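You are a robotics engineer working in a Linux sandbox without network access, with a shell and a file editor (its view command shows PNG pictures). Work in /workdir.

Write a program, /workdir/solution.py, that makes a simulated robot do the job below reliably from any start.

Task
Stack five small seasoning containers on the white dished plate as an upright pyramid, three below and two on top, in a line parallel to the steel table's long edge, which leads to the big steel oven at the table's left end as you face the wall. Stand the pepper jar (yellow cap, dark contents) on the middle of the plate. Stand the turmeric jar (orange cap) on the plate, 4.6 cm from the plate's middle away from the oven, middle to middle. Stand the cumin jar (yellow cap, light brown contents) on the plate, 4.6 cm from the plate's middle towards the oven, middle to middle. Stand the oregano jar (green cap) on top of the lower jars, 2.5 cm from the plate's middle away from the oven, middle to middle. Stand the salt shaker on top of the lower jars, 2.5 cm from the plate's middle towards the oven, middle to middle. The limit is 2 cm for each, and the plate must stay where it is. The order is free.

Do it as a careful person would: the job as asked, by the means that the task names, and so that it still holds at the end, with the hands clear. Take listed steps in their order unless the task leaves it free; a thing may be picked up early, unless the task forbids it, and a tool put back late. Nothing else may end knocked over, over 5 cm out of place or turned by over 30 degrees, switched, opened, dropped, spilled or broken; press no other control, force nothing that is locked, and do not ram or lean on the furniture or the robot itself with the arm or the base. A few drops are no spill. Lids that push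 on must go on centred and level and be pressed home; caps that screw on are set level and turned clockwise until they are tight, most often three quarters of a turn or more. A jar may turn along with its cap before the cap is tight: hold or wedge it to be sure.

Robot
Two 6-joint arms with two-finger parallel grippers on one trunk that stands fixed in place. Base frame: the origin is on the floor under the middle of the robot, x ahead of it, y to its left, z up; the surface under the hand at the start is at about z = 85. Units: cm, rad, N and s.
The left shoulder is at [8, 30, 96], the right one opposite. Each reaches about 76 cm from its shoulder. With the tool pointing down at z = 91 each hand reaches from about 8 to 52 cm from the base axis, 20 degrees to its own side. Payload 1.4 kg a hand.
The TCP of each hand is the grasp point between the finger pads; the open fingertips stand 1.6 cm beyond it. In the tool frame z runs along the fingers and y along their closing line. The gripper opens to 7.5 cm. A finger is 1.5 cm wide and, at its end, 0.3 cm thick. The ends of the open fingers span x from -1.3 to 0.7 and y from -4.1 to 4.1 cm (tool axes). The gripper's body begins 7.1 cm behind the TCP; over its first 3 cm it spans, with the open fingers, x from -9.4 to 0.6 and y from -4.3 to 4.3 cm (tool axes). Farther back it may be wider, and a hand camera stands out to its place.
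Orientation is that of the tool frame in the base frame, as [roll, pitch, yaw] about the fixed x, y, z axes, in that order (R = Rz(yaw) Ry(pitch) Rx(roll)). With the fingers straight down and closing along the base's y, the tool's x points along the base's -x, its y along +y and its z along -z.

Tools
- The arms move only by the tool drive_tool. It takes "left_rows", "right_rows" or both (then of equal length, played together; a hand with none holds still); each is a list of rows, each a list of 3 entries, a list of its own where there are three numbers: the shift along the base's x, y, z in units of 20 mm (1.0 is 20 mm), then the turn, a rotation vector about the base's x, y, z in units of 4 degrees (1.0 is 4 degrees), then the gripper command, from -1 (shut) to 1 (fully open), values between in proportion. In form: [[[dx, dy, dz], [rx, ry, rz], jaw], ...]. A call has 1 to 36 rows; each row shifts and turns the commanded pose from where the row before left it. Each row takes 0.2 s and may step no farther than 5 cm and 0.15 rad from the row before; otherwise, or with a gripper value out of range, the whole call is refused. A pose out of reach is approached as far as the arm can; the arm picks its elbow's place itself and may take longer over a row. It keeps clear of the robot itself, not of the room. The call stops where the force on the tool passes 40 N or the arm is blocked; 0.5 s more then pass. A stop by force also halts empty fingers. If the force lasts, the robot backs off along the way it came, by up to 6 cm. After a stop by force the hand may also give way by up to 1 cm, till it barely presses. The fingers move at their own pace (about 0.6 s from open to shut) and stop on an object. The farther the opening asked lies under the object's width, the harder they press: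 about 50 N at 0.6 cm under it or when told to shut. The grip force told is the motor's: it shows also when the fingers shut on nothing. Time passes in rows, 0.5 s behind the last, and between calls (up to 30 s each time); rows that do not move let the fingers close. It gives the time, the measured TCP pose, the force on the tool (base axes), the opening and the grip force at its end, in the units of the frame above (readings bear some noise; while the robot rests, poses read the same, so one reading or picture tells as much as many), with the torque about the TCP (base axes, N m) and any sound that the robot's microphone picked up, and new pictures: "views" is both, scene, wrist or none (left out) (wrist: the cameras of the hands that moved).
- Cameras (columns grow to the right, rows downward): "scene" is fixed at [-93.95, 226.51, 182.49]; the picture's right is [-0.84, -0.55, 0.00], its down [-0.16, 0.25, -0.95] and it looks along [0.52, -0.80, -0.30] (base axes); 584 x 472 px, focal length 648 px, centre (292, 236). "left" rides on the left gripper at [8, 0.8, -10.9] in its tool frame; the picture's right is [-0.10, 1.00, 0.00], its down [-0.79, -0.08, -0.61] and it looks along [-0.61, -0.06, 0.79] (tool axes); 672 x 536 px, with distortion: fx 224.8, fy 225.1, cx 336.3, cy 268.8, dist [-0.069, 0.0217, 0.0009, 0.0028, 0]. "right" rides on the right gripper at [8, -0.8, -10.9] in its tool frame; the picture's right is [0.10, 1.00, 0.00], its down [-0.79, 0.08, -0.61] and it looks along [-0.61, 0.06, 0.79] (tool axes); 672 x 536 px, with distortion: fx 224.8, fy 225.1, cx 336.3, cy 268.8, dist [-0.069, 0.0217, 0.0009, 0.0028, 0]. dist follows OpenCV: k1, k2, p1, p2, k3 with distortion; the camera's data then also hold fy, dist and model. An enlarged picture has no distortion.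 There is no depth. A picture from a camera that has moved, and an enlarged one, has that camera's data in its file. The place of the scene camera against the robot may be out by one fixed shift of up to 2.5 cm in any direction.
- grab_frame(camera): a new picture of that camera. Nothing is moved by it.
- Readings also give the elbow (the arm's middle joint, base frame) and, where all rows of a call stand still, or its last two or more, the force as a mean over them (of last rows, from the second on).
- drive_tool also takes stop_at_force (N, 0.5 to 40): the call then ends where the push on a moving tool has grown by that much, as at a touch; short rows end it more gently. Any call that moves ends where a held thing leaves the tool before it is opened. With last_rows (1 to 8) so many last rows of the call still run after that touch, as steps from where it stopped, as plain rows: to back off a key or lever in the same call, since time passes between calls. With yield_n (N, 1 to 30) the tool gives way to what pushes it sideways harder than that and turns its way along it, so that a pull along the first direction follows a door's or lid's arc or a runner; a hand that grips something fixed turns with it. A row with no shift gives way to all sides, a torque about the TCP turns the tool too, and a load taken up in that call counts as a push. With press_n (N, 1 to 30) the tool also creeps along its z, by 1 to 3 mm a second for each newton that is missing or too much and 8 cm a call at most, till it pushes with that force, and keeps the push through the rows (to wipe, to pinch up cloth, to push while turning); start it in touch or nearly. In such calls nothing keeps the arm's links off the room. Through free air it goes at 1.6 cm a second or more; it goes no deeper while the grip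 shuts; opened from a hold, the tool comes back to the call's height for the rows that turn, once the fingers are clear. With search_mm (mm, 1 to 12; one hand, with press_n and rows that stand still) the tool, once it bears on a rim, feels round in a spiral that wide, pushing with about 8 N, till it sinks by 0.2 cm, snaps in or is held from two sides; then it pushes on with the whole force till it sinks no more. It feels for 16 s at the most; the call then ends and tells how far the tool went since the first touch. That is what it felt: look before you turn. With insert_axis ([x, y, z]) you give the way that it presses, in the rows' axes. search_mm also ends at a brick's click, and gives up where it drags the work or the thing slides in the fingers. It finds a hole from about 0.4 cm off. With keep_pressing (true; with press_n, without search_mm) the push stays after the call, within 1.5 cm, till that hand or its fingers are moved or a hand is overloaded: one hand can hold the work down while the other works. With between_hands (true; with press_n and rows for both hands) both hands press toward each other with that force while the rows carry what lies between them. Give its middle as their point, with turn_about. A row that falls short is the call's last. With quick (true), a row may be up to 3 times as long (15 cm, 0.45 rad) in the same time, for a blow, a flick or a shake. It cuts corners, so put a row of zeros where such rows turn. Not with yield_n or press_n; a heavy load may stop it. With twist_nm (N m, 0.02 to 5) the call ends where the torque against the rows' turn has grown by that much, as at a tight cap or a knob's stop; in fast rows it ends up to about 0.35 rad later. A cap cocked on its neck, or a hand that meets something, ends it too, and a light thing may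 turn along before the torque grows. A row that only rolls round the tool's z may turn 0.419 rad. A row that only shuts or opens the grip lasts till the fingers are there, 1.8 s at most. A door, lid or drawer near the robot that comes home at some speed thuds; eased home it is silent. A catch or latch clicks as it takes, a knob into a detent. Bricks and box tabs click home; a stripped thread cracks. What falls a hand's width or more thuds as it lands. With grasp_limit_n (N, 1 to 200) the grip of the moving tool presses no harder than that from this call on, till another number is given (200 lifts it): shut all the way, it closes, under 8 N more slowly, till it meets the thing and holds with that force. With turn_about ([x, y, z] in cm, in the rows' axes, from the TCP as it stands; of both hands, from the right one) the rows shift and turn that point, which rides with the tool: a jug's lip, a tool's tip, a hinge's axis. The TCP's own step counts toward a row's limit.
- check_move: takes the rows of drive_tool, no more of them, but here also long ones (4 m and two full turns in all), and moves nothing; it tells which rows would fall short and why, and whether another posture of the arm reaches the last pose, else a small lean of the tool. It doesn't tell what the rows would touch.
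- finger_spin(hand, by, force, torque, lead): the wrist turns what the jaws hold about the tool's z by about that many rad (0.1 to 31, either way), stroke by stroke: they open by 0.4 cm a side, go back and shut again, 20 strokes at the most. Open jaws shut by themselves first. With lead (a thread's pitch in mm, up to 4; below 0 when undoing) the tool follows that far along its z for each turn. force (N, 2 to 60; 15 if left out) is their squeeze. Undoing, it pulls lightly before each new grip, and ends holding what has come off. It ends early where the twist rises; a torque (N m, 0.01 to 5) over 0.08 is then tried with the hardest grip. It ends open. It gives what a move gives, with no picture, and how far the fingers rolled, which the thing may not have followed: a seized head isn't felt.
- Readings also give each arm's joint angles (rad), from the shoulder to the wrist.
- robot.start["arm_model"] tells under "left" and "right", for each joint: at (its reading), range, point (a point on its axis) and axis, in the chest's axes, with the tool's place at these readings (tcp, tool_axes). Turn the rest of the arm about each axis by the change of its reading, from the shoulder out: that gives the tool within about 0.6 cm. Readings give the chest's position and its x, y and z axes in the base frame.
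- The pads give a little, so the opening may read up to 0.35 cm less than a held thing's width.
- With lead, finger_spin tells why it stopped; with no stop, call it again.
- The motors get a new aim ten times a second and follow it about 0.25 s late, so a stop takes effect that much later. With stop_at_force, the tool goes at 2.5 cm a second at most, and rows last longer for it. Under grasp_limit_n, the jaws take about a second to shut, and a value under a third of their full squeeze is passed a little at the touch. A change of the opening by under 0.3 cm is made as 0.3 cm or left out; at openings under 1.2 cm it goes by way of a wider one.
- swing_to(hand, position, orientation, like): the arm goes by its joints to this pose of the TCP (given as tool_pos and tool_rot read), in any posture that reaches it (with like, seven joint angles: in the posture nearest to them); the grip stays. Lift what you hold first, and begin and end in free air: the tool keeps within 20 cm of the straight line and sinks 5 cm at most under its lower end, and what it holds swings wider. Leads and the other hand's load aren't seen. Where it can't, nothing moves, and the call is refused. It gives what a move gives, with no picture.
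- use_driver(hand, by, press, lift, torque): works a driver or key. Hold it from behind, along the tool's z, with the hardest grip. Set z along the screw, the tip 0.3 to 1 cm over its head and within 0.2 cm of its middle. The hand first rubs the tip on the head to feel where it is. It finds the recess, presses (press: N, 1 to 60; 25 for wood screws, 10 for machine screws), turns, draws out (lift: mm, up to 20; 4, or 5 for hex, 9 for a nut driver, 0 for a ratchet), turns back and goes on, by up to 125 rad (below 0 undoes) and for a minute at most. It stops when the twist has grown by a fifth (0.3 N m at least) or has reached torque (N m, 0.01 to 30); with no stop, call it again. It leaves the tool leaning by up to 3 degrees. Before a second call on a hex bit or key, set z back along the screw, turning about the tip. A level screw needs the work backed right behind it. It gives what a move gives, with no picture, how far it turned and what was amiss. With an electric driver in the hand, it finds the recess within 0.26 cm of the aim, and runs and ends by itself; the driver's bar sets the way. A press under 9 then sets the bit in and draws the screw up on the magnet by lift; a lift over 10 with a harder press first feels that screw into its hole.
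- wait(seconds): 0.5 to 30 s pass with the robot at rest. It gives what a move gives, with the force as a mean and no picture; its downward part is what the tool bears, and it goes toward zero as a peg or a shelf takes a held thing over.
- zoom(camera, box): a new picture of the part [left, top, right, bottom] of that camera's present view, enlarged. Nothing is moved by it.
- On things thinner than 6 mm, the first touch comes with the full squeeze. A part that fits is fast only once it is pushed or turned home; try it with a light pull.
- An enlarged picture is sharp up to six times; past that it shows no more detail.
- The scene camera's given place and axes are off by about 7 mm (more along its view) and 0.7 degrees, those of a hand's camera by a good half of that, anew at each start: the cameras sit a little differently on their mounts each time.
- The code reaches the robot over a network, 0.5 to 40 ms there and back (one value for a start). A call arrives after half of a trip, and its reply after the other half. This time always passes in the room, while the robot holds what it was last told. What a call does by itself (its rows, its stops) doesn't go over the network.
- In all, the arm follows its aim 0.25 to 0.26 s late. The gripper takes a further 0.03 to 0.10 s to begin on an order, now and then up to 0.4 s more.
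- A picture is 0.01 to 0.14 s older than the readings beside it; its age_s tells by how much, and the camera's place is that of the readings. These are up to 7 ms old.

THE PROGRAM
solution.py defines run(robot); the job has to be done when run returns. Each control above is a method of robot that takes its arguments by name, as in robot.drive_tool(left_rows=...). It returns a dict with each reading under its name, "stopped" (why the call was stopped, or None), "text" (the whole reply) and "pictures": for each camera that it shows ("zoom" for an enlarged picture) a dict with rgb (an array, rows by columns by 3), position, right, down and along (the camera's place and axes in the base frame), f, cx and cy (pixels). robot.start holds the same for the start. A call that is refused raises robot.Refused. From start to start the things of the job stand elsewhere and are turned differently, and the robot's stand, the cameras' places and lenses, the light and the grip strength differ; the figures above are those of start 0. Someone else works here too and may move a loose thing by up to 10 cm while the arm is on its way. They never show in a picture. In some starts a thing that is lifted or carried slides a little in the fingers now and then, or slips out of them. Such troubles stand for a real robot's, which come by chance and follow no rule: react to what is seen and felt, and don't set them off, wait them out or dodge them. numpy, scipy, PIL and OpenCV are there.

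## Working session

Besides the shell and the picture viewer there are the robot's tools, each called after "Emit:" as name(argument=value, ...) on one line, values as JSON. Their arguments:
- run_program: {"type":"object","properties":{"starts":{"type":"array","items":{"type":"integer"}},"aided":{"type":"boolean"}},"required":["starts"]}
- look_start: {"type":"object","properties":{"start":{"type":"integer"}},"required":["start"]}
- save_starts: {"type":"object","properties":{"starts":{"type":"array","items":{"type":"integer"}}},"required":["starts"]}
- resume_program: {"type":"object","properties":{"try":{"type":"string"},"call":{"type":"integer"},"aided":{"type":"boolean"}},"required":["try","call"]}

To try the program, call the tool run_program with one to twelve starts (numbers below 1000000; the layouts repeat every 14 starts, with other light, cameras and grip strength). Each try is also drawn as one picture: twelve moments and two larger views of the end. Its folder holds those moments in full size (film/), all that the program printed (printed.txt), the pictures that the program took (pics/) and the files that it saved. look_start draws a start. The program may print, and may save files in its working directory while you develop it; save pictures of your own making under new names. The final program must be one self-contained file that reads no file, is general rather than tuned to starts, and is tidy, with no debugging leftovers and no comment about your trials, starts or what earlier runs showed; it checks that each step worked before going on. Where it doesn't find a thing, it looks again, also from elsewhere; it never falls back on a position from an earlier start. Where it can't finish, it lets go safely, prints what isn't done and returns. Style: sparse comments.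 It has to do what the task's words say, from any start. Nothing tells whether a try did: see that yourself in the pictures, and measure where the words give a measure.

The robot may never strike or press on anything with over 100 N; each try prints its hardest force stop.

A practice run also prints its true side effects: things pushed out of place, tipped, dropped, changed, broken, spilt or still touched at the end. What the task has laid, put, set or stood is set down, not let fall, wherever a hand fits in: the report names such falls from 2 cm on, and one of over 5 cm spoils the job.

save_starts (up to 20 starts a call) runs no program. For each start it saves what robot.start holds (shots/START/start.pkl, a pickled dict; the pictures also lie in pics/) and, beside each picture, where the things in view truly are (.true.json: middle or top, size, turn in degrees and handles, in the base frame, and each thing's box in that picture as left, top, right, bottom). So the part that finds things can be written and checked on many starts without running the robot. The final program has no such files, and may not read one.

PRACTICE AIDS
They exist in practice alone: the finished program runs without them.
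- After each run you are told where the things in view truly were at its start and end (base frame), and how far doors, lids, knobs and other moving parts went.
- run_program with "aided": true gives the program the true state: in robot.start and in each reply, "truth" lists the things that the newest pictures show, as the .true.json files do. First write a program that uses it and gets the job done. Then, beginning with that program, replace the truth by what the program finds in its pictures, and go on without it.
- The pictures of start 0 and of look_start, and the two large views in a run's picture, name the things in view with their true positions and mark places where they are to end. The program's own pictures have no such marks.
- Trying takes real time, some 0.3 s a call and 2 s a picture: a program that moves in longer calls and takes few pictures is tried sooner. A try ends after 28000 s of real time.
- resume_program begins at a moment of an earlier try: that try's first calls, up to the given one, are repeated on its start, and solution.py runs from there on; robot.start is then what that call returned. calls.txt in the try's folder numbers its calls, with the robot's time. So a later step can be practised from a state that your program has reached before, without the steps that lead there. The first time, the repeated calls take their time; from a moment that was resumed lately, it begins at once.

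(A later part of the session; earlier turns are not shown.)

Emit:
run_program(starts=[5,7,9,11,12,15], aided=true)

```text
start 5: the program ran to its end; ended at 281 s after 209 calls; force stops 0; side effects: none; picture: runs/013_start5/film.png
truly, at the start (base frame, cm): spice jar middle [56.1, -17.0, 90.0], turned -97.0 degrees; side plate middle [57.5, 3.0, 86.0], turned -90.0 degrees; spice jar middle [57.5, -23.0, 90.0], turned -90.0 degrees; spice jar middle [65.3, 28.3, 90.0], turned -179.0 degrees; spice jar middle [74.9, -11.1, 90.0], turned -163.0 degrees; salt shaker middle [59.3, 26.9, 89.4], turned 178.0 degrees; lid middle [57.5, -23.0, 94.4], turned -90.0 degrees; lid middle [56.1, -17.0, 94.4], turned -97.0 degrees; lid middle [65.3, 28.3, 94.4], turned -179.0 degrees; lid middle [74.9, -11.1, 94.4], turned -163.0 degrees
truly, at the end (base frame, cm): spice jar middle [57.4, 3.1, 90.6], turned -28.0 degrees; side plate middle [57.5, 3.0, 86.0], turned -90.0 degrees; spice jar middle [57.2, -1.6, 90.6], turned -24.0 degrees; spice jar middle [57.6, 7.9, 90.6], turned 127.0 degrees; spice jar middle [57.6, 0.4, 101.0], turned -146.0 degrees; steel table top top [71.6, 45.0, 85.0], turned -90.0 degrees; salt shaker middle [57.6, 5.2, 100.4], turned 124.0 degrees; lid middle [57.6, 7.9, 95.1], turned 127.0 degrees; lid middle [57.6, 0.4, 105.4], turned -146.0 degrees; lid middle [57.4, 3.1, 95.1], turned -28.0 degrees
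truly, parts that move: dial turns from 0 (shut) to 355 (open) degrees: 0 at the start, 0 to 0 on the way, 0 at the end
[209] The pyramid stands.

start 7: the program ran to its end; ended at 277 s after 205 calls; force stops 0; side effects: none; picture: runs/013_start7/film.png
truly, at the start (base frame, cm): spice jar middle [41.6, -14.7, 90.0], turned -89.0 degrees; side plate middle [44.7, 13.6, 86.0], turned -90.0 degrees; spice jar middle [53.5, -9.0, 90.0], turned -3.0 degrees; spice jar middle [63.6, 29.4, 90.0], turned -91.0 degrees; spice jar middle [63.3, 6.9, 90.0], turned 5.0 degrees; steel table top top [56.6, 45.0, 85.0], turned -90.0 degrees; salt shaker middle [46.7, 38.6, 89.4], turned 22.0 degrees; lid middle [41.6, -14.7, 94.4], turned -89.0 degrees; lid middle [63.6, 29.4, 94.4], turned -91.0 degrees; lid middle [53.5, -9.0, 94.4], turned -3.0 degrees; dial middle [68.0, 16.2, 89.8], turned to 0.0 degrees (shut 0.0, open 355.0); kitchen timer middle [68.0, 16.2, 86.7], turned -90.0 degrees; box lid middle [67.6, 33.0, 72.0], turned -90.0 degrees; lid middle [63.3, 6.9, 94.4], turned 5.0 degrees; box lid middle [67.6, -11.0, 72.0], turned -90.0 degrees
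truly, at the end (base frame, cm): spice jar middle [44.7, 13.7, 90.6], turned -64.0 degrees; side plate middle [44.7, 13.6, 86.0], turned -90.0 degrees; spice jar middle [44.6, 9.2, 90.6], turned 57.0 degrees; spice jar middle [44.6, 18.3, 90.6], turned -163.0 degrees; spice jar middle [44.7, 11.4, 101.0], turned 22.0 degrees; steel table top top [56.6, 45.0, 85.0], turned -90.0 degrees; salt shaker middle [44.7, 16.0, 100.4], turned -61.0 degrees; lid middle [44.6, 18.3, 95.1], turned -163.0 degrees; lid middle [44.7, 11.4, 105.4], turned 22.0 degrees; lid middle [44.7, 13.7, 95.1], turned -64.0 degrees; lid middle [44.6, 9.2, 95.1], turned 57.0 degrees; dial middle [68.0, 16.2, 89.8], turned to 0.0 degrees (shut 0.0, open 355.0)
truly, parts that move: dial turns from 0 (shut) to 355 (open) degrees: 0 at the start, 0 to 0 on the way, 0 at the end
[205] The pyramid stands.

start 9: the program ran to its end; ended at 279 s after 208 calls; force stops 0; side effects: none; picture: runs/013_start9/film.png
truly, at the start (base frame, cm): spice jar middle [54.0, -8.8, 90.0], turned -90.0 degrees; side plate middle [59.1, 7.8, 86.0], turned -90.0 degrees; spice jar middle [63.3, -29.7, 90.0], turned -90.0 degrees; spice jar middle [61.3, 30.2, 90.0], turned -96.0 degrees; spice jar middle [66.5, -16.7, 90.0], turned -16.0 degrees; steel table top top [66.6, 45.0, 85.0], turned -90.0 degrees; salt shaker middle [48.4, 35.4, 89.4], turned -82.0 degrees; lid middle [63.3, -29.7, 94.4], turned -90.0 degrees; lid middle [54.0, -8.8, 94.4], turned -90.0 degrees; lid middle [66.5, -16.7, 94.4], turned -16.0 degrees; lid middle [61.3, 30.2, 94.4], turned -96.0 degrees
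truly, at the end (base frame, cm): spice jar middle [59.2, 7.8, 90.6], turned -72.0 degrees; side plate middle [59.1, 7.8, 86.0], turned -90.0 degrees; spice jar middle [59.2, 3.2, 90.6], turned -24.0 degrees; spice jar middle [59.1, 12.5, 90.6], turned -180.0 degrees; spice jar middle [59.2, 5.7, 101.0], turned 2.0 degrees; steel table top top [66.6, 45.0, 85.0], turned -90.0 degrees; salt shaker middle [59.1, 10.4, 100.4], turned -154.0 degrees; lid middle [59.1, 12.5, 95.1], turned -180.0 degrees; lid middle [59.2, 5.7, 105.4], turned 2.0 degrees; lid middle [59.2, 7.8, 95.1], turned -72.0 degrees
truly, parts that move: dial turns from 0 (shut) to 355 (open) degrees: 0 at the start, 0 to 0 on the way, 0 at the end
[208] The pyramid stands.

start 11: the program ran to its end; ended at 306 s after 248 calls; force stops 0; side effects: none; picture: runs/013_start11/film.png
truly, at the start (base frame, cm): spice jar middle [57.7, -31.8, 90.0], turned 175.0 degrees; side plate middle [51.8, -15.6, 86.0], turned -90.0 degrees; spice jar middle [65.2, -38.5, 90.0], turned -93.0 degrees; spice jar middle [60.0, 3.1, 90.0], turned -90.0 degrees; spice jar middle [67.4, -28.6, 90.0], turned 27.0 degrees; salt shaker middle [43.2, 9.2, 89.4], turned -180.0 degrees; lid middle [57.7, -31.8, 94.4], turned 175.0 degrees; lid middle [65.2, -38.5, 94.4], turned -93.0 degrees; lid middle [67.4, -28.6, 94.4], turned 27.0 degrees; lid middle [60.0, 3.1, 94.4], turned -90.0 degrees; dial middle [73.0, -17.7, 89.8], turned to 0.0 degrees (shut 0.0, open 355.0); kitchen timer middle [73.0, -17.7, 86.7], turned -90.0 degrees
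truly, at the end (base frame, cm): spice jar middle [51.8, -15.4, 90.6], turned -176.0 degrees; side plate middle [51.8, -15.6, 86.0], turned -90.0 degrees; spice jar middle [51.6, -19.8, 90.6], turned -15.0 degrees; spice jar middle [52.1, -10.6, 90.6], turned -130.0 degrees; spice jar middle [51.7, -17.9, 101.0], turned 37.0 degrees; steel table top top [61.6, 40.0, 85.0], turned -90.0 degrees; salt shaker middle [52.1, -13.1, 100.4], turned 157.0 degrees; lid middle [51.7, -17.9, 105.4], turned 37.0 degrees; lid middle [51.6, -19.8, 95.1], turned -15.0 degrees; lid middle [51.8, -15.4, 95.1], turned -176.0 degrees; lid middle [52.1, -10.6, 95.1], turned -130.0 degrees
truly, parts that move: dial turns from 0 (shut) to 355 (open) degrees: 0 at the start, 0 to 0 on the way, 0 at the end
[28] the right arm was stopped: stopped in row 5 (right hand): the held thing left the tool; the commanded pose is now the measured one
[248] The pyramid stands.

start 12: the program ran to its end; ended at 268 s after 197 calls; force stops 0; side effects: none; picture: runs/013_start12/film.png
truly, at the start (base frame, cm): spice jar middle [47.0, 2.5, 90.0], turned 171.0 degrees; side plate middle [56.0, 25.0, 86.0], turned -90.0 degrees; spice jar middle [53.0, 1.6, 90.0], turned -90.0 degrees; spice jar middle [61.0, 47.6, 90.0], turned -90.0 degrees; spice jar middle [70.0, 11.7, 90.0], turned 177.0 degrees; steel table top top [61.6, 50.0, 85.0], turned -90.0 degrees; salt shaker middle [46.1, 52.0, 89.4], turned 103.0 degrees; lid middle [61.0, 47.6, 94.4], turned -90.0 degrees; lid middle [47.0, 2.5, 94.4], turned 171.0 degrees; lid middle [53.0, 1.6, 94.4], turned -90.0 degrees; dial middle [73.0, 29.6, 89.8], turned to 0.0 degrees (shut 0.0, open 355.0); kitchen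 timer middle [73.0, 29.6, 86.7], turned -90.0 degrees; lid middle [70.0, 11.7, 94.4], turned 177.0 degrees; box lid middle [72.6, 38.0, 72.0], turned -90.0 degrees; box lid middle [72.6, -6.0, 72.0], turned -90.0 degrees
truly, at the end (base frame, cm): spice jar middle [56.0, 25.0, 90.6], turned -159.0 degrees; side plate middle [56.0, 25.0, 86.0], turned -90.0 degrees; spice jar middle [56.1, 20.3, 90.6], turned -60.0 degrees; spice jar middle [56.0, 29.7, 90.6], turned -167.0 degrees; spice jar middle [56.2, 22.6, 101.0], turned 171.0 degrees; steel table top top [61.6, 50.0, 85.0], turned -90.0 degrees; salt shaker middle [55.9, 27.4, 100.4], turned 20.0 degrees; lid middle [56.2, 22.6, 105.4], turned 171.0 degrees; lid middle [56.0, 29.7, 95.1], turned -167.0 degrees; lid middle [56.0, 25.0, 95.1], turned -159.0 degrees; lid middle [56.1, 20.3, 95.1], turned -60.0 degrees; dial middle [73.0, 29.6, 89.8], turned to 0.0 degrees (shut 0.0, open 355.0)
truly, parts that move: dial turns from 0 (shut) to 355 (open) degrees: 0 at the start, 0 to 0 on the way, 0 at the end
[197] The pyramid stands.

start 15: the program ran to its end; ended at 327 s after 250 calls; force stops 0; side effects: none; picture: runs/013_start15/film.png
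truly, at the start (base frame, cm): spice jar middle [42.6, -8.6, 90.0], turned -92.0 degrees; side plate middle [58.7, 16.8, 86.0], turned -90.0 degrees; spice jar middle [48.5, -26.8, 90.0], turned 177.0 degrees; spice jar middle [70.3, 41.2, 90.0], turned -2.0 degrees; spice jar middle [50.4, -4.8, 90.0], turned -14.0 degrees; salt shaker middle [46.2, 30.7, 89.4], turned 96.0 degrees; lid middle [48.5, -26.8, 94.4], turned 177.0 degrees; lid middle [42.6, -8.6, 94.4], turned -92.0 degrees; lid middle [50.4, -4.8, 94.4], turned -14.0 degrees; lid middle [70.3, 41.2, 94.4], turned -2.0 degrees; box lid middle [72.6, 33.0, 72.0], turned -90.0 degrees; dial middle [73.0, 13.1, 89.8], turned to 0.0 degrees (shut 0.0, open 355.0); kitchen timer middle [73.0, 13.1, 86.7], turned -90.0 degrees
truly, at the end (base frame, cm): spice jar middle [58.8, 16.9, 90.6], turned -67.0 degrees; side plate middle [58.7, 16.8, 86.0], turned -90.0 degrees; spice jar middle [59.0, 12.2, 90.6], turned -111.0 degrees; spice jar middle [58.8, 21.6, 90.6], turned -43.0 degrees; spice jar middle [59.0, 14.4, 101.0], turned 2.0 degrees; steel table top top [61.6, 45.0, 85.0], turned -90.0 degrees; salt shaker middle [58.8, 19.5, 100.4], turned 38.0 degrees; lid middle [58.8, 21.6, 95.1], turned -43.0 degrees; lid middle [59.0, 14.4, 105.4], turned 2.0 degrees; lid middle [58.8, 16.9, 95.1], turned -67.0 degrees; lid middle [59.0, 12.2, 95.1], turned -111.0 degrees
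truly, parts that move: dial turns from 0 (shut) to 355 (open) degrees: 0 at the start, 0 to 0 on the way, 0 at the end
[104] the cumin is not seen in the hand
[250] The pyramid stands.
```

```bash
cd /workdir && ls && ls dev src && wc -l src/*.py && cat src/a_geometry.py src/b_vision.py
```

```text
__pycache__
dev
k0.py
pics
runs
shots
show_truth.py
solution.py
src
start0
dev:
build.sh
dbg.py
ed.py
elib.py
kin.py
layouts.py
mont.py
n.sh
spy.py
t1.py
t10.py
t11.py
t12.py
t13.py
t14.py
t15.py
t16.py
t17.py
t18.py
t19.py
t2.py
t20.py
t21.py
t22.py
t23.py
t3.py
t4.py
t5.py
t6.py
t7.py
t8.py
t9.py
v0.py

src:
a_geometry.py
b_vision.py
c_world.py
d_planner.py
e_job.py
  126 src/a_geometry.py
  338 src/b_vision.py
  488 src/c_world.py
  224 src/d_planner.py
  390 src/e_job.py
 1566 total
"""Stack five seasoning containers on the plate as a pyramid.

The hand cameras fit outline models of the things; one Kalman filter holds the
things' places and the arms' calibration. Units: cm, and rad inside.
A stance is [x, y, z, pitch, heading] of a level gripper, its angles in degrees.
"""
import copy
import itertools
from collections import Counter, namedtuple
from contextlib import suppress
from functools import partial

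import cv2
import numpy as np
from scipy.sparse.csgraph import dijkstra
from scipy.spatial.transform import Rotation

TABLE = 85.0
UP = np.array([0.0, 0.0, 1.0])
SIDE = {'left': 1, 'right': -1}

UPPER_ARM, FOREARM, WRIST = 26.39, 25.22, 7.37
ELBOW_ZERO = 0.24
HAND = np.array([4.3, 0.0, 16.7])
JOINT_LOW = np.array([-2.5, -1.53, 0.0, -1.53, -1.53, -2.05])
JOINT_HIGH = np.array([2.5, 2.05, 2.8, 1.53, 1.53, 2.05])
JOINT_LAG = np.radians([0.18, 0.55, 0.4, 0.38, 0.25, 0.25])
OPEN = 7.5

# One finger's outline as the hand camera sees it: tool x, distance from the pad, tool z.
FINGER = np.array([
    (0.78, 1.88, -4.22), (0.77, 1.10, -2.32), (0.74, 0.69, -1.25), (0.69, 0.47, 0.22),
    (0.61, 0.25, 1.83), (0.45, 0.0, 1.60), (-0.43, 0.0, 1.68), (-1.35, -0.04, 0.49),
    (-2.74, 0.03, -1.09), (-4.48, 0.17, -3.01)])


class Trouble(Exception):
    """A step did not work."""


class Lost(Exception):
    """The job cannot be finished."""


def unit(v):
    return v / np.maximum(np.linalg.norm(v, axis=-1, keepdims=True), 1e-9)


def turn(rotvec):
    return Rotation.from_rotvec(rotvec).as_matrix()


def turn_between(start, end):
    return Rotation.from_matrix(end @ np.swapaxes(start, -1, -2)).as_rotvec()


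def about(axis, angle):
    """Rotation matrices about base axis number `axis`."""
    i, j = (axis + 1) % 3, (axis + 2) % 3
    m = np.zeros(np.shape(angle) + (3, 3))
    m[..., axis, axis] = 1
    m[..., i, i] = m[..., j, j] = np.cos(angle)
    m[..., j, i] = np.sin(angle)
    m[..., i, j] = -np.sin(angle)
    return m


def pose_of(stance):
    stance = np.asarray(stance, float)
    pitch, heading = np.radians(stance[..., 3]), np.radians(stance[..., 4])
    return stance[..., :3], about(2, heading) @ about(1, np.pi - pitch)


def stance_of(pos, rot):
    heading = np.arctan2(-rot[0, 1], rot[1, 1])
    pitch = np.arctan2(-rot[2, 0], -rot[2, 2])
    return np.r_[pos, np.degrees([pitch, heading])]


def forward(hand, q):
    """Tool position and axes, and a point and an axis for each joint."""
    base = np.array([6.0, 30.0 * SIDE[hand], 96.0])
    plane = about(2, q[..., 0])
    upper = plane @ about(1, q[..., 1])
    fore = upper @ about(1, q[..., 2])
    link = fore @ about(1, q[..., 3] + ELBOW_ZERO)
    rot = link @ about(0, -q[..., 4]) @ about(2, q[..., 5])
    shoulder = base + 2.0 * plane[..., 0]
    elbow = shoulder + UPPER_ARM * upper[..., 2]
    knuckle = elbow + FOREARM * fore[..., 2]
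    wrist = knuckle + WRIST * link[..., 2]
    points = [base, shoulder, elbow, knuckle, wrist, wrist]
    axes = [UP, plane[..., 1], plane[..., 1], plane[..., 1], -link[..., 0], rot[..., 2]]
    return wrist + rot @ HAND, rot, points, axes


def inverse(hand, pos, rot):
    """Joint angles for a tool pose, and the reach that is left over."""
    wrist = pos - rot @ HAND - [6.0, 30.0 * SIDE[hand], 96.0]
    swing = np.arctan2(wrist[..., 1], wrist[..., 0])
    local = about(2, -swing) @ rot
    yaw = np.arcsin(np.clip(local[..., 1, 2], -1, 1))
    lean = np.arctan2(local[..., 0, 2], local[..., 2, 2]) % (2 * np.pi)
    roll = np.arctan2(local[..., 1, 0], local[..., 1, 1])
    out = np.hypot(wrist[..., 0], wrist[..., 1]) - 2.0 - WRIST * np.sin(lean)
    high = wrist[..., 2] - WRIST * np.cos(lean)
    span = np.hypot(out, high)
    cosine = (span ** 2 - UPPER_ARM ** 2 - FOREARM ** 2) / (2 * UPPER_ARM * FOREARM)
    bend = np.arccos(np.clip(cosine, -1, 1))
    lift = np.arctan2(out, high) - np.arctan2(FOREARM * np.sin(bend), UPPER_ARM + FOREARM * np.cos(bend))
    q = np.stack([swing, lift, bend, lean - lift - bend - ELBOW_ZERO, yaw, roll], -1)
    return q, UPPER_ARM + FOREARM - span


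def frame_facing(axis, toward):
    """Rows: the direction across `axis` nearest to `toward`, sideways, and `axis`."""
    side = unit(np.cross(axis, toward + 1e-6))
    return np.stack([np.cross(side, axis), side, axis + 0 * side], -2)


def rings(profile, angles):
    return np.array([(r * np.cos(a), r * np.sin(a), z) for r, z in profile for a in angles])


def angle_between(a, b):
    return np.degrees(np.arccos(np.clip(unit(a) @ unit(b), -1, 1)))


# Profiles are (radius, height above the foot).
JAR_CAP = [(1.90, 8.5), (1.95, 8.6), (1.95, 10.1), (1.88, 10.25), (1.75, 10.3)]
JAR_BODY = [(1.90, 0.03), (2.07, 0.17), (2.14, 0.5), (2.14, 7.0), (1.85, 8.5)]
JAR_LABEL = (1.0, 5.7)
SALT_CAP = [(1.63, 6.65), (1.63, 7.7), (1.45, 8.1), (0.6, 8.7)]
SALT_BODY = [(2.1, 0.0), (1.85, 5.5), (1.55, 6.65)]
SALT_FILL = [(1.83, 0.4), (1.67, 5.0)]
TIMER_CAP = [(3.05, 4.9), (2.9, 5.6), (2.0, 6.1)]
TIMER_BODY = [(3.1, 0.0), (3.1, 4.9)]
PLATE_RIM = (10.0, 2.0)
PLATE_FLOOR = 0.62

CIRCLE = np.linspace(0, 2 * np.pi, 48, endpoint=False)
HUES = {'yellow': (40, 62, 0.55), 'orange': (14, 29, 0.55), 'green': (105, 155, 0.33), 'red': (-14, 8, 0.5)}
TINTS = {'yellow': (0.5, 0.5, -1.0), 'orange': (1.0, -0.5, -0.5), 'green': (-1.2, 1.8, -0.6),
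         'red': (1.0, -0.5, -0.5), 'white': (0.2, 0.3, 0.5)}


class View:
    """A hand camera's picture; pos and rot are the present estimate of its true pose."""

    def __init__(self, picture, gains):
        self.rgb = picture['rgb'].astype(np.float32) * gains
        self.soft = cv2.GaussianBlur(self.rgb, (0, 0), 0.7)
        self.hsv = cv2.cvtColor(self.soft / 255, cv2.COLOR_RGB2HSV)
        self.hsv[..., 0] = (self.hsv[..., 0] + 30) % 360 - 30
        self.size = np.array(self.rgb.shape[1::-1])
        self.focal = np.array([picture['f'], picture.get('fy', picture['f'])])
        self.centre = np.array([picture['cx'], picture['cy']]) - 0.5
        self.dist = np.array(picture.get('dist', np.zeros(5)), float)
        self.pos = np.array(picture['position'], float)
        self.rot = Rotation.from_matrix(np.transpose([picture[k] for k in ('right', 'down', 'along')])).as_matrix()
        self.patches = {colour: self.blobs(colour) for colour in HUES}

    def depth(self, points):
        return (points - self.pos) @ self.rot[:, 2]

    def project(self, points):
        local = (points - self.pos) @ self.rot
        depth = np.maximum(local[..., 2], 0.3)
        x, y = np.clip(local[..., 0] / depth, -3, 3), np.clip(local[..., 1] / depth, -3, 3)
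        k1, k2, p1, p2, k3 = self.dist
        r = x * x + y * y
        gain = 1 + r * (k1 + r * (k2 + r * k3))
        bent = np.stack([x * gain + 2 * p1 * x * y + p2 * (r + 2 * x * x),
                         y * gain + 2 * p2 * x * y + p1 * (r + 2 * y * y)], -1)
        return bent * self.focal + self.centre

    def rays(self, pixels):
        flat = ((np.reshape(pixels, (-1, 1, 2)) - self.centre) / self.focal).astype(np.float64)
        flat = cv2.undistortPointsIter(flat, np.eye(3), self.dist, None, None, (3, 30, 1e-7))[:, 0]
        return unit(np.c_[flat, np.ones(len(flat))] @ self.rot.T)

    def at_height(self, pixel, z):
        ray = self.rays(pixel)[0]
        return self.pos + ray * (z - self.pos[2]) / min(ray[2], -0.05)

    def inside(self, pixels, border=3):
        return ((pixels > border) & (pixels < self.size - 1 - border)).all(-1)

    def pick(self, image, pixels):
        """Nearest-pixel lookup."""
        index = np.clip(np.rint(pixels).astype(int), 0, self.size - 1)
        return image[index[..., 1], index[..., 0]]

    def coloured(self, colour):
        low, high, saturation = HUES[colour]
        hue = self.hsv[..., 0]
        return (hue > low) & (hue < high) & (self.hsv[..., 1] > saturation) & (self.hsv[..., 2] > 0.12)

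    def blobs(self, colour):
        """Centres and areas of the patches of one cap colour, largest first."""
        mask = cv2.morphologyEx(self.coloured(colour).astype(np.uint8), cv2.MORPH_OPEN, np.ones((3, 3), np.uint8))
        count, labels, stats, centres = cv2.connectedComponentsWithStats(mask)
        found = []
        for i in range(1, count):
            left, top, width, height, area = stats[i]
            if area < 25:
                continue
            box = np.s_[top:top + height, left:left + width]
            value = np.median(self.hsv[box][labels[box] == i, 2])
            if value > (0.15 if colour == 'green' else 0.27):
                found.append((centres[i], area))
        return sorted(found, key=lambda blob: -blob[1])

    def polygon(self, points):
        return cv2.convexHull(self.project(points).astype(np.float32))[:, 0]

    def silhouette(self, points, count):
        """Evenly spread points of a convex cloud's outline, and their outward normals in the picture."""
        local = (points - self.pos) @ self.rot
        flat = (local[:, :2] / np.maximum(local[:, 2:], 0.3)).astype(np.float32)
        hull = cv2.convexHull(flat, returnPoints=False)[:, 0]
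        hull = np.r_[hull, hull[0]]
        way = np.r_[0, np.cumsum(np.linalg.norm(np.diff(flat[hull], axis=0), axis=1))]
        at = (np.arange(count)[:, None] + [0.5, 0.2, 0.8]) / count * way[-1]
        spots = np.stack([np.interp(at, way, points[hull, k]) for k in range(3)], -1)
        pixels = self.project(spots)
        return spots[:, 0], self.normals(pixels[:, 2] - pixels[:, 1], pixels[:, 0] - pixels[:, 0].mean(0))

    def curve(self, points, outward):
        """Normals in the picture of a curve, on the side of the directions `outward`."""
        pixels = self.project(points)
        return self.normals(np.gradient(pixels, axis=0), self.project(points + 0.1 * outward) - pixels)

    @staticmethod
    def normals(tangents, outward):
        normals = unit(np.c_[tangents[:, 1], -tangents[:, 0]])
        return normals * np.where((normals * outward).sum(1) < 0, -1, 1)[:, None]

    def edges(self, pixels, normals, reach, tint):
        """Offsets along the normals to the best edges within reach, and their contrast."""
        steps = np.arange(-np.ceil(reach.max()) - 1, np.ceil(reach.max()) + 1.1, 0.5)
        lines = pixels[:, None] + steps[:, None] * normals[:, None]
        colours = 0
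        for slide in (-1.0, 0.0, 1.0):
            grid = (lines + slide * normals[:, None, ::-1] * [1, -1]).astype(np.float32)
            colours += cv2.remap(self.soft, grid, None, cv2.INTER_LINEAR, borderMode=cv2.BORDER_REPLICATE) / 3
        drop = colours[:, :-2] - colours[:, 2:]
        drop = drop @ TINTS[tint] if tint else np.linalg.norm(drop, axis=-1) / np.sqrt(3)
        steps = steps[1:-1]
        nearness = np.exp(-0.7 * (steps / reach[:, None]) ** 2) * (abs(steps) <= reach[:, None])
        peak = (drop >= np.roll(drop, 1, 1)) & (drop >= np.roll(drop, -1, 1))
        score = (drop * nearness * peak)[:, 1:-1]
        best, row = score.argmax(1) + 1, np.arange(len(pixels))
        before, top, after = drop[row, best - 1], drop[row, best], drop[row, best + 1]
        offsets = steps[best] + 0.25 * (before - after) / np.minimum(before - 2 * top + after, -1e-3)
        return offsets, top * (score.max(1) > 0)


def finger_points(width, side):
    return FINGER * [1, side, 1] + [0, side * width / 2, 0]


def find_camera_shift(views, mount):
    """How far the camera sits from its nominal place, from the outline of the open fingers."""
    view = copy.copy(views[0])
    view.pos, view.rot = mount
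    share = np.array([0.125, 0.375, 0.625, 0.875])[:, None, None]
    corners = [finger_points(OPEN, side) for side in (-1, 1)]
    points = np.concatenate([(c[:-1] + share * np.diff(c, axis=0)).reshape(-1, 3) for c in corners])
    along = np.concatenate([np.tile(np.diff(c, axis=0), (len(share), 1)) for c in corners])
    tangents = unit(view.project(points + 0.01 * along) - view.project(points))
    slopes = []
    for other in views:
        grey = cv2.GaussianBlur(np.log(other.rgb.mean(2) + 12), (0, 0), 0.9)
        slopes.append(np.dstack([cv2.Sobel(grey, -1, 1, 0), cv2.Sobel(grey, -1, 0, 1)]))
    shift = np.zeros(3)
    for spans, steps in (((1.0, 1.0, 2.0), (0.08, 0.08, 0.2)), ((0.1, 0.1, 0.24), (0.02, 0.02, 0.04))):
        ranges = [np.arange(-span, span + 1e-6, step) for span, step in zip(spans, steps)]
        shifts = shift + np.stack(np.meshgrid(*ranges), -1).reshape(-1, 3) @ view.rot.T
        pixels = view.project(points - shifts[:, None]).astype(np.float32)
        score = 0
        for slope in slopes:
            gx, gy = np.moveaxis(cv2.remap(slope, pixels, None, cv2.INTER_LINEAR), -1, 0)
            across = abs(gx * tangents[:, 1] - gy * tangents[:, 0])
            lengthwise = abs(gx * tangents[:, 0] + gy * tangents[:, 1])
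            score = score + np.sqrt(np.maximum(across - lengthwise, 0)).mean(1)
        shift = shifts[score.argmax()]
    return shift


# An edge to look for. error is the model's in cm, part is 0 for the body and 1 for the cap, worth its weight as evidence.
Outline = namedtuple('Outline', 'points normals tint error part worth optional', defaults=[False])


class Thing:
    """A body of revolution. Its state is its foot and a tilt, in the base frame or its holder's.

    grips are the (height, width) at which it can be held; tiers the (radius, height) of cylinders that cover it.
    """
    tiers = [(3.2, 6.2)]

    def __init__(self, world, name, colour, body, cap):
        self.world, self.name, self.colour = world, name, colour
        self.index = world.reserve(6)
        self.body, self.cap = rings(body, CIRCLE), rings(cap, CIRCLE)
        self.radius = max(r for r, _ in body + cap)
        self.height = cap[-1][1]
        self.cap_height = (cap[0][1] + cap[-1][1]) / 2
        self.rest_axis = UP
        self.holder = None
        self.known = False
        self.misses = 0
        self.shades = ()

    def local(self):
        state = self.world.state[self.index]
        return state[:3], turn(state[3:]) @ self.rest_axis

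    def pose(self):
        foot, axis = self.local()
        if self.holder:
            pos, rot = self.holder.pose()
            return pos + rot @ foot, rot @ axis
        return foot.copy(), axis

    @property
    def foot(self):
        return self.pose()[0]

    @property
    def upright(self):
        return self.pose()[1][2] > 0.95

    @property
    def missing(self):
        return not self.known or self.misses > 0

    def put(self, foot, axis=UP, spread=(3.0, 3.0, 0.02), tilt=0.1, holder=None):
        """Start the estimate anew; spread in cm and tilt in degrees are its uncertainty."""
        self.holder, self.known, self.misses = holder, True, 0
        if holder:
            pos, rot = holder.pose()
            foot, axis = (foot - pos) @ rot, axis @ rot
        self.rest_axis = np.array(axis, float)
        self.world.forget(self.index, np.r_[foot, 0, 0, 0])
        self.loosen(spread, tilt)

    def find_at(self, foot, axis, spread):
        self.put(foot, axis, (spread, spread, 0.02))
        self.shades = ()

    def drop(self):
        """It has left the fingers: expect it below them."""
        self.put(self.world.ground(self.foot), spread=(1.5, 1.5, 0.02))
        self.misses = 1

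    def slide(self, distance):
        """Suppose that it has slid down in the fingers."""
        foot, axis = self.pose()
        self.put(foot - distance * UP, axis, (0.7, 0.15, 0.7), 7.0, self.holder)

    def loosen(self, spread, tilt=0.0):
        """Add uncertainty; the tilt is about the grip for a held thing, else about the foot."""
        foot, axis = self.local()
        across = np.eye(3) - np.outer(axis, axis)
        lever = np.cross(np.eye(3), foot * bool(self.holder)).T
        swing = np.r_[lever @ across, across] * np.radians(tilt)
        self.world.cov[self.index, self.index] += swing @ swing.T + np.diag(np.r_[np.ones(3) * spread, 0, 0, 0] ** 2)

    def twists(self):
        """How each entry of the state moves this thing: rows are shift at the origin, then turn."""
        twists = self.holder.twists() if self.holder else np.zeros((6, len(self.world.state)))
        rot = self.holder.pose()[1] if self.holder else np.eye(3)
        twists[:, self.index] = np.block([[rot, np.cross(self.foot, rot.T).T], [np.zeros((3, 3)), rot]])
        return twists

    def posts(self):
        """Upright cylinders (x, y, radius, bottom, top) that cover it."""
        foot, axis = self.pose()
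        if self.upright:
            return [(*(foot + axis * height)[:2], radius, 0.0, foot[2] + height) for radius, height in self.tiers]
        centres = foot + np.outer(np.linspace(1.0, self.height - 1.0, 6), axis)
        return [(x, y, self.radius, 0.0, z + self.radius) for x, y, z in centres]

    def frame(self, view):
        foot, axis = self.pose()
        return foot, frame_facing(axis, view.pos - foot)

    def outlines(self, view):
        foot, frame = self.frame(view)
        points, normals = view.silhouette(foot + self.cap @ frame, 40)
        local = (points - foot) @ frame.T
        keep = (local[:, 0] > -0.3) | (local[:, 2] > self.cap[0, 2] + 0.2)
        shaded = self.holder is view.arm and view.pick(view.hsv, view.project(foot + frame[2] * self.cap_height))[2] < 0.3
        if self.colour and not shaded:
            return [Outline(points[keep], normals[keep], self.colour, 0.02, 1, 2.0)]
        return [Outline(points[keep], normals[keep], None, 0.08, 1, 0.7)]


class Jar(Thing):
    grips = [(5.2, 4.25), (9.4, 3.9)]
    tiers = [(2.15, 8.0), (1.95, 10.3)]

    def __init__(self, world, name, colour):
        super().__init__(world, name, colour, JAR_BODY, JAR_CAP)

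    def outlines(self, view):
        foot, frame = self.frame(view)
        points, normals = view.silhouette(foot + self.body @ frame, 44)
        heights = (points - foot) @ frame[2]
        parts = super().outlines(view)
        for keep in (heights < 0.6, (heights >= 0.6) & (heights < 6.6)):
            parts.append(Outline(points[keep], normals[keep], None, 0.07, 0, 0.6))
        for height, outward in zip(JAR_LABEL, (-frame[2], frame[2])):
            points = foot + rings([(2.15, height)], np.linspace(-1.05, 1.05, 9)) @ frame
            parts.append(Outline(points, view.curve(points, outward), 'white', 0.04, 0, 0.8, optional=True))
        return parts

    def note_contents(self, view, labels):
        """Record how light the contents look above the label, against the cap."""
        foot, frame = self.frame(view)
        reds = []
        for part, profile in enumerate(([(2.1, 6.1), (2.1, 6.4)], [(1.95, 9.0), (1.95, 9.7)])):
            pixels = view.project(foot + rings(profile, np.linspace(-0.8, 0.8, 7)) @ frame)
            clear = view.inside(pixels) & (view.pick(labels, pixels) == self.world.label(self, part))
            if clear.sum() < 8:
                return
            reds.append(np.median(view.pick(view.soft, pixels[clear])[:, 0]))
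        self.shades += (reds[0] / (reds[1] + 1),)


class Shaker(Thing):
    grips = [(4.2, 3.9), (7.4, 3.3)]
    tiers = [(2.1, 5.5), (1.65, 8.1), (0.9, 8.8)]

    def __init__(self, world):
        super().__init__(world, 'salt', None, SALT_BODY, SALT_CAP)
        self.fill = rings(SALT_FILL, CIRCLE)
        sides = [np.pi / 2, -np.pi / 2]
        heights = (1.0, 2.0, 3.3, 4.3)
        front = (-0.6, -0.2, 0.2, 0.6)
        self.probe_in = np.r_[rings([(1.3, z) for z in heights], sides), rings([(1.8, 1.0)], front)]
        self.probe_out = np.r_[rings([(2.3, z) for z in heights], sides), rings([(2.2, 0.0)], front)]
        self.probe_groups = np.r_[[0, 1] * len(heights), [2] * len(front)]

    def outlines(self, view):
        foot, frame = self.frame(view)
        return super().outlines(view) + [Outline(*view.silhouette(foot + self.fill @ frame, 44), 'white', 0.04, 0, 2.0)]


class Plate(Thing):
    tiers = [PLATE_RIM]

    def __init__(self, world):
        super().__init__(world, 'plate', None, [(6.0, 0.0), PLATE_RIM], [PLATE_RIM])
        radius, height = PLATE_RIM
        self.probe_in = rings([(radius - 0.7, height)], CIRCLE[::2])
        self.probe_out = rings([(radius + 0.7, height)], CIRCLE[::2])
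        self.probe_groups = np.arange(24) // 6

    def outlines(self, view):
        foot, frame = self.frame(view)
        points = foot + rings([PLATE_RIM], np.linspace(0, 2 * np.pi, 96, endpoint=False)) @ frame
        return [Outline(points, view.curve(points, unit(points - points.mean(0))), 'white', 0.05, 1, 2.0)]
```

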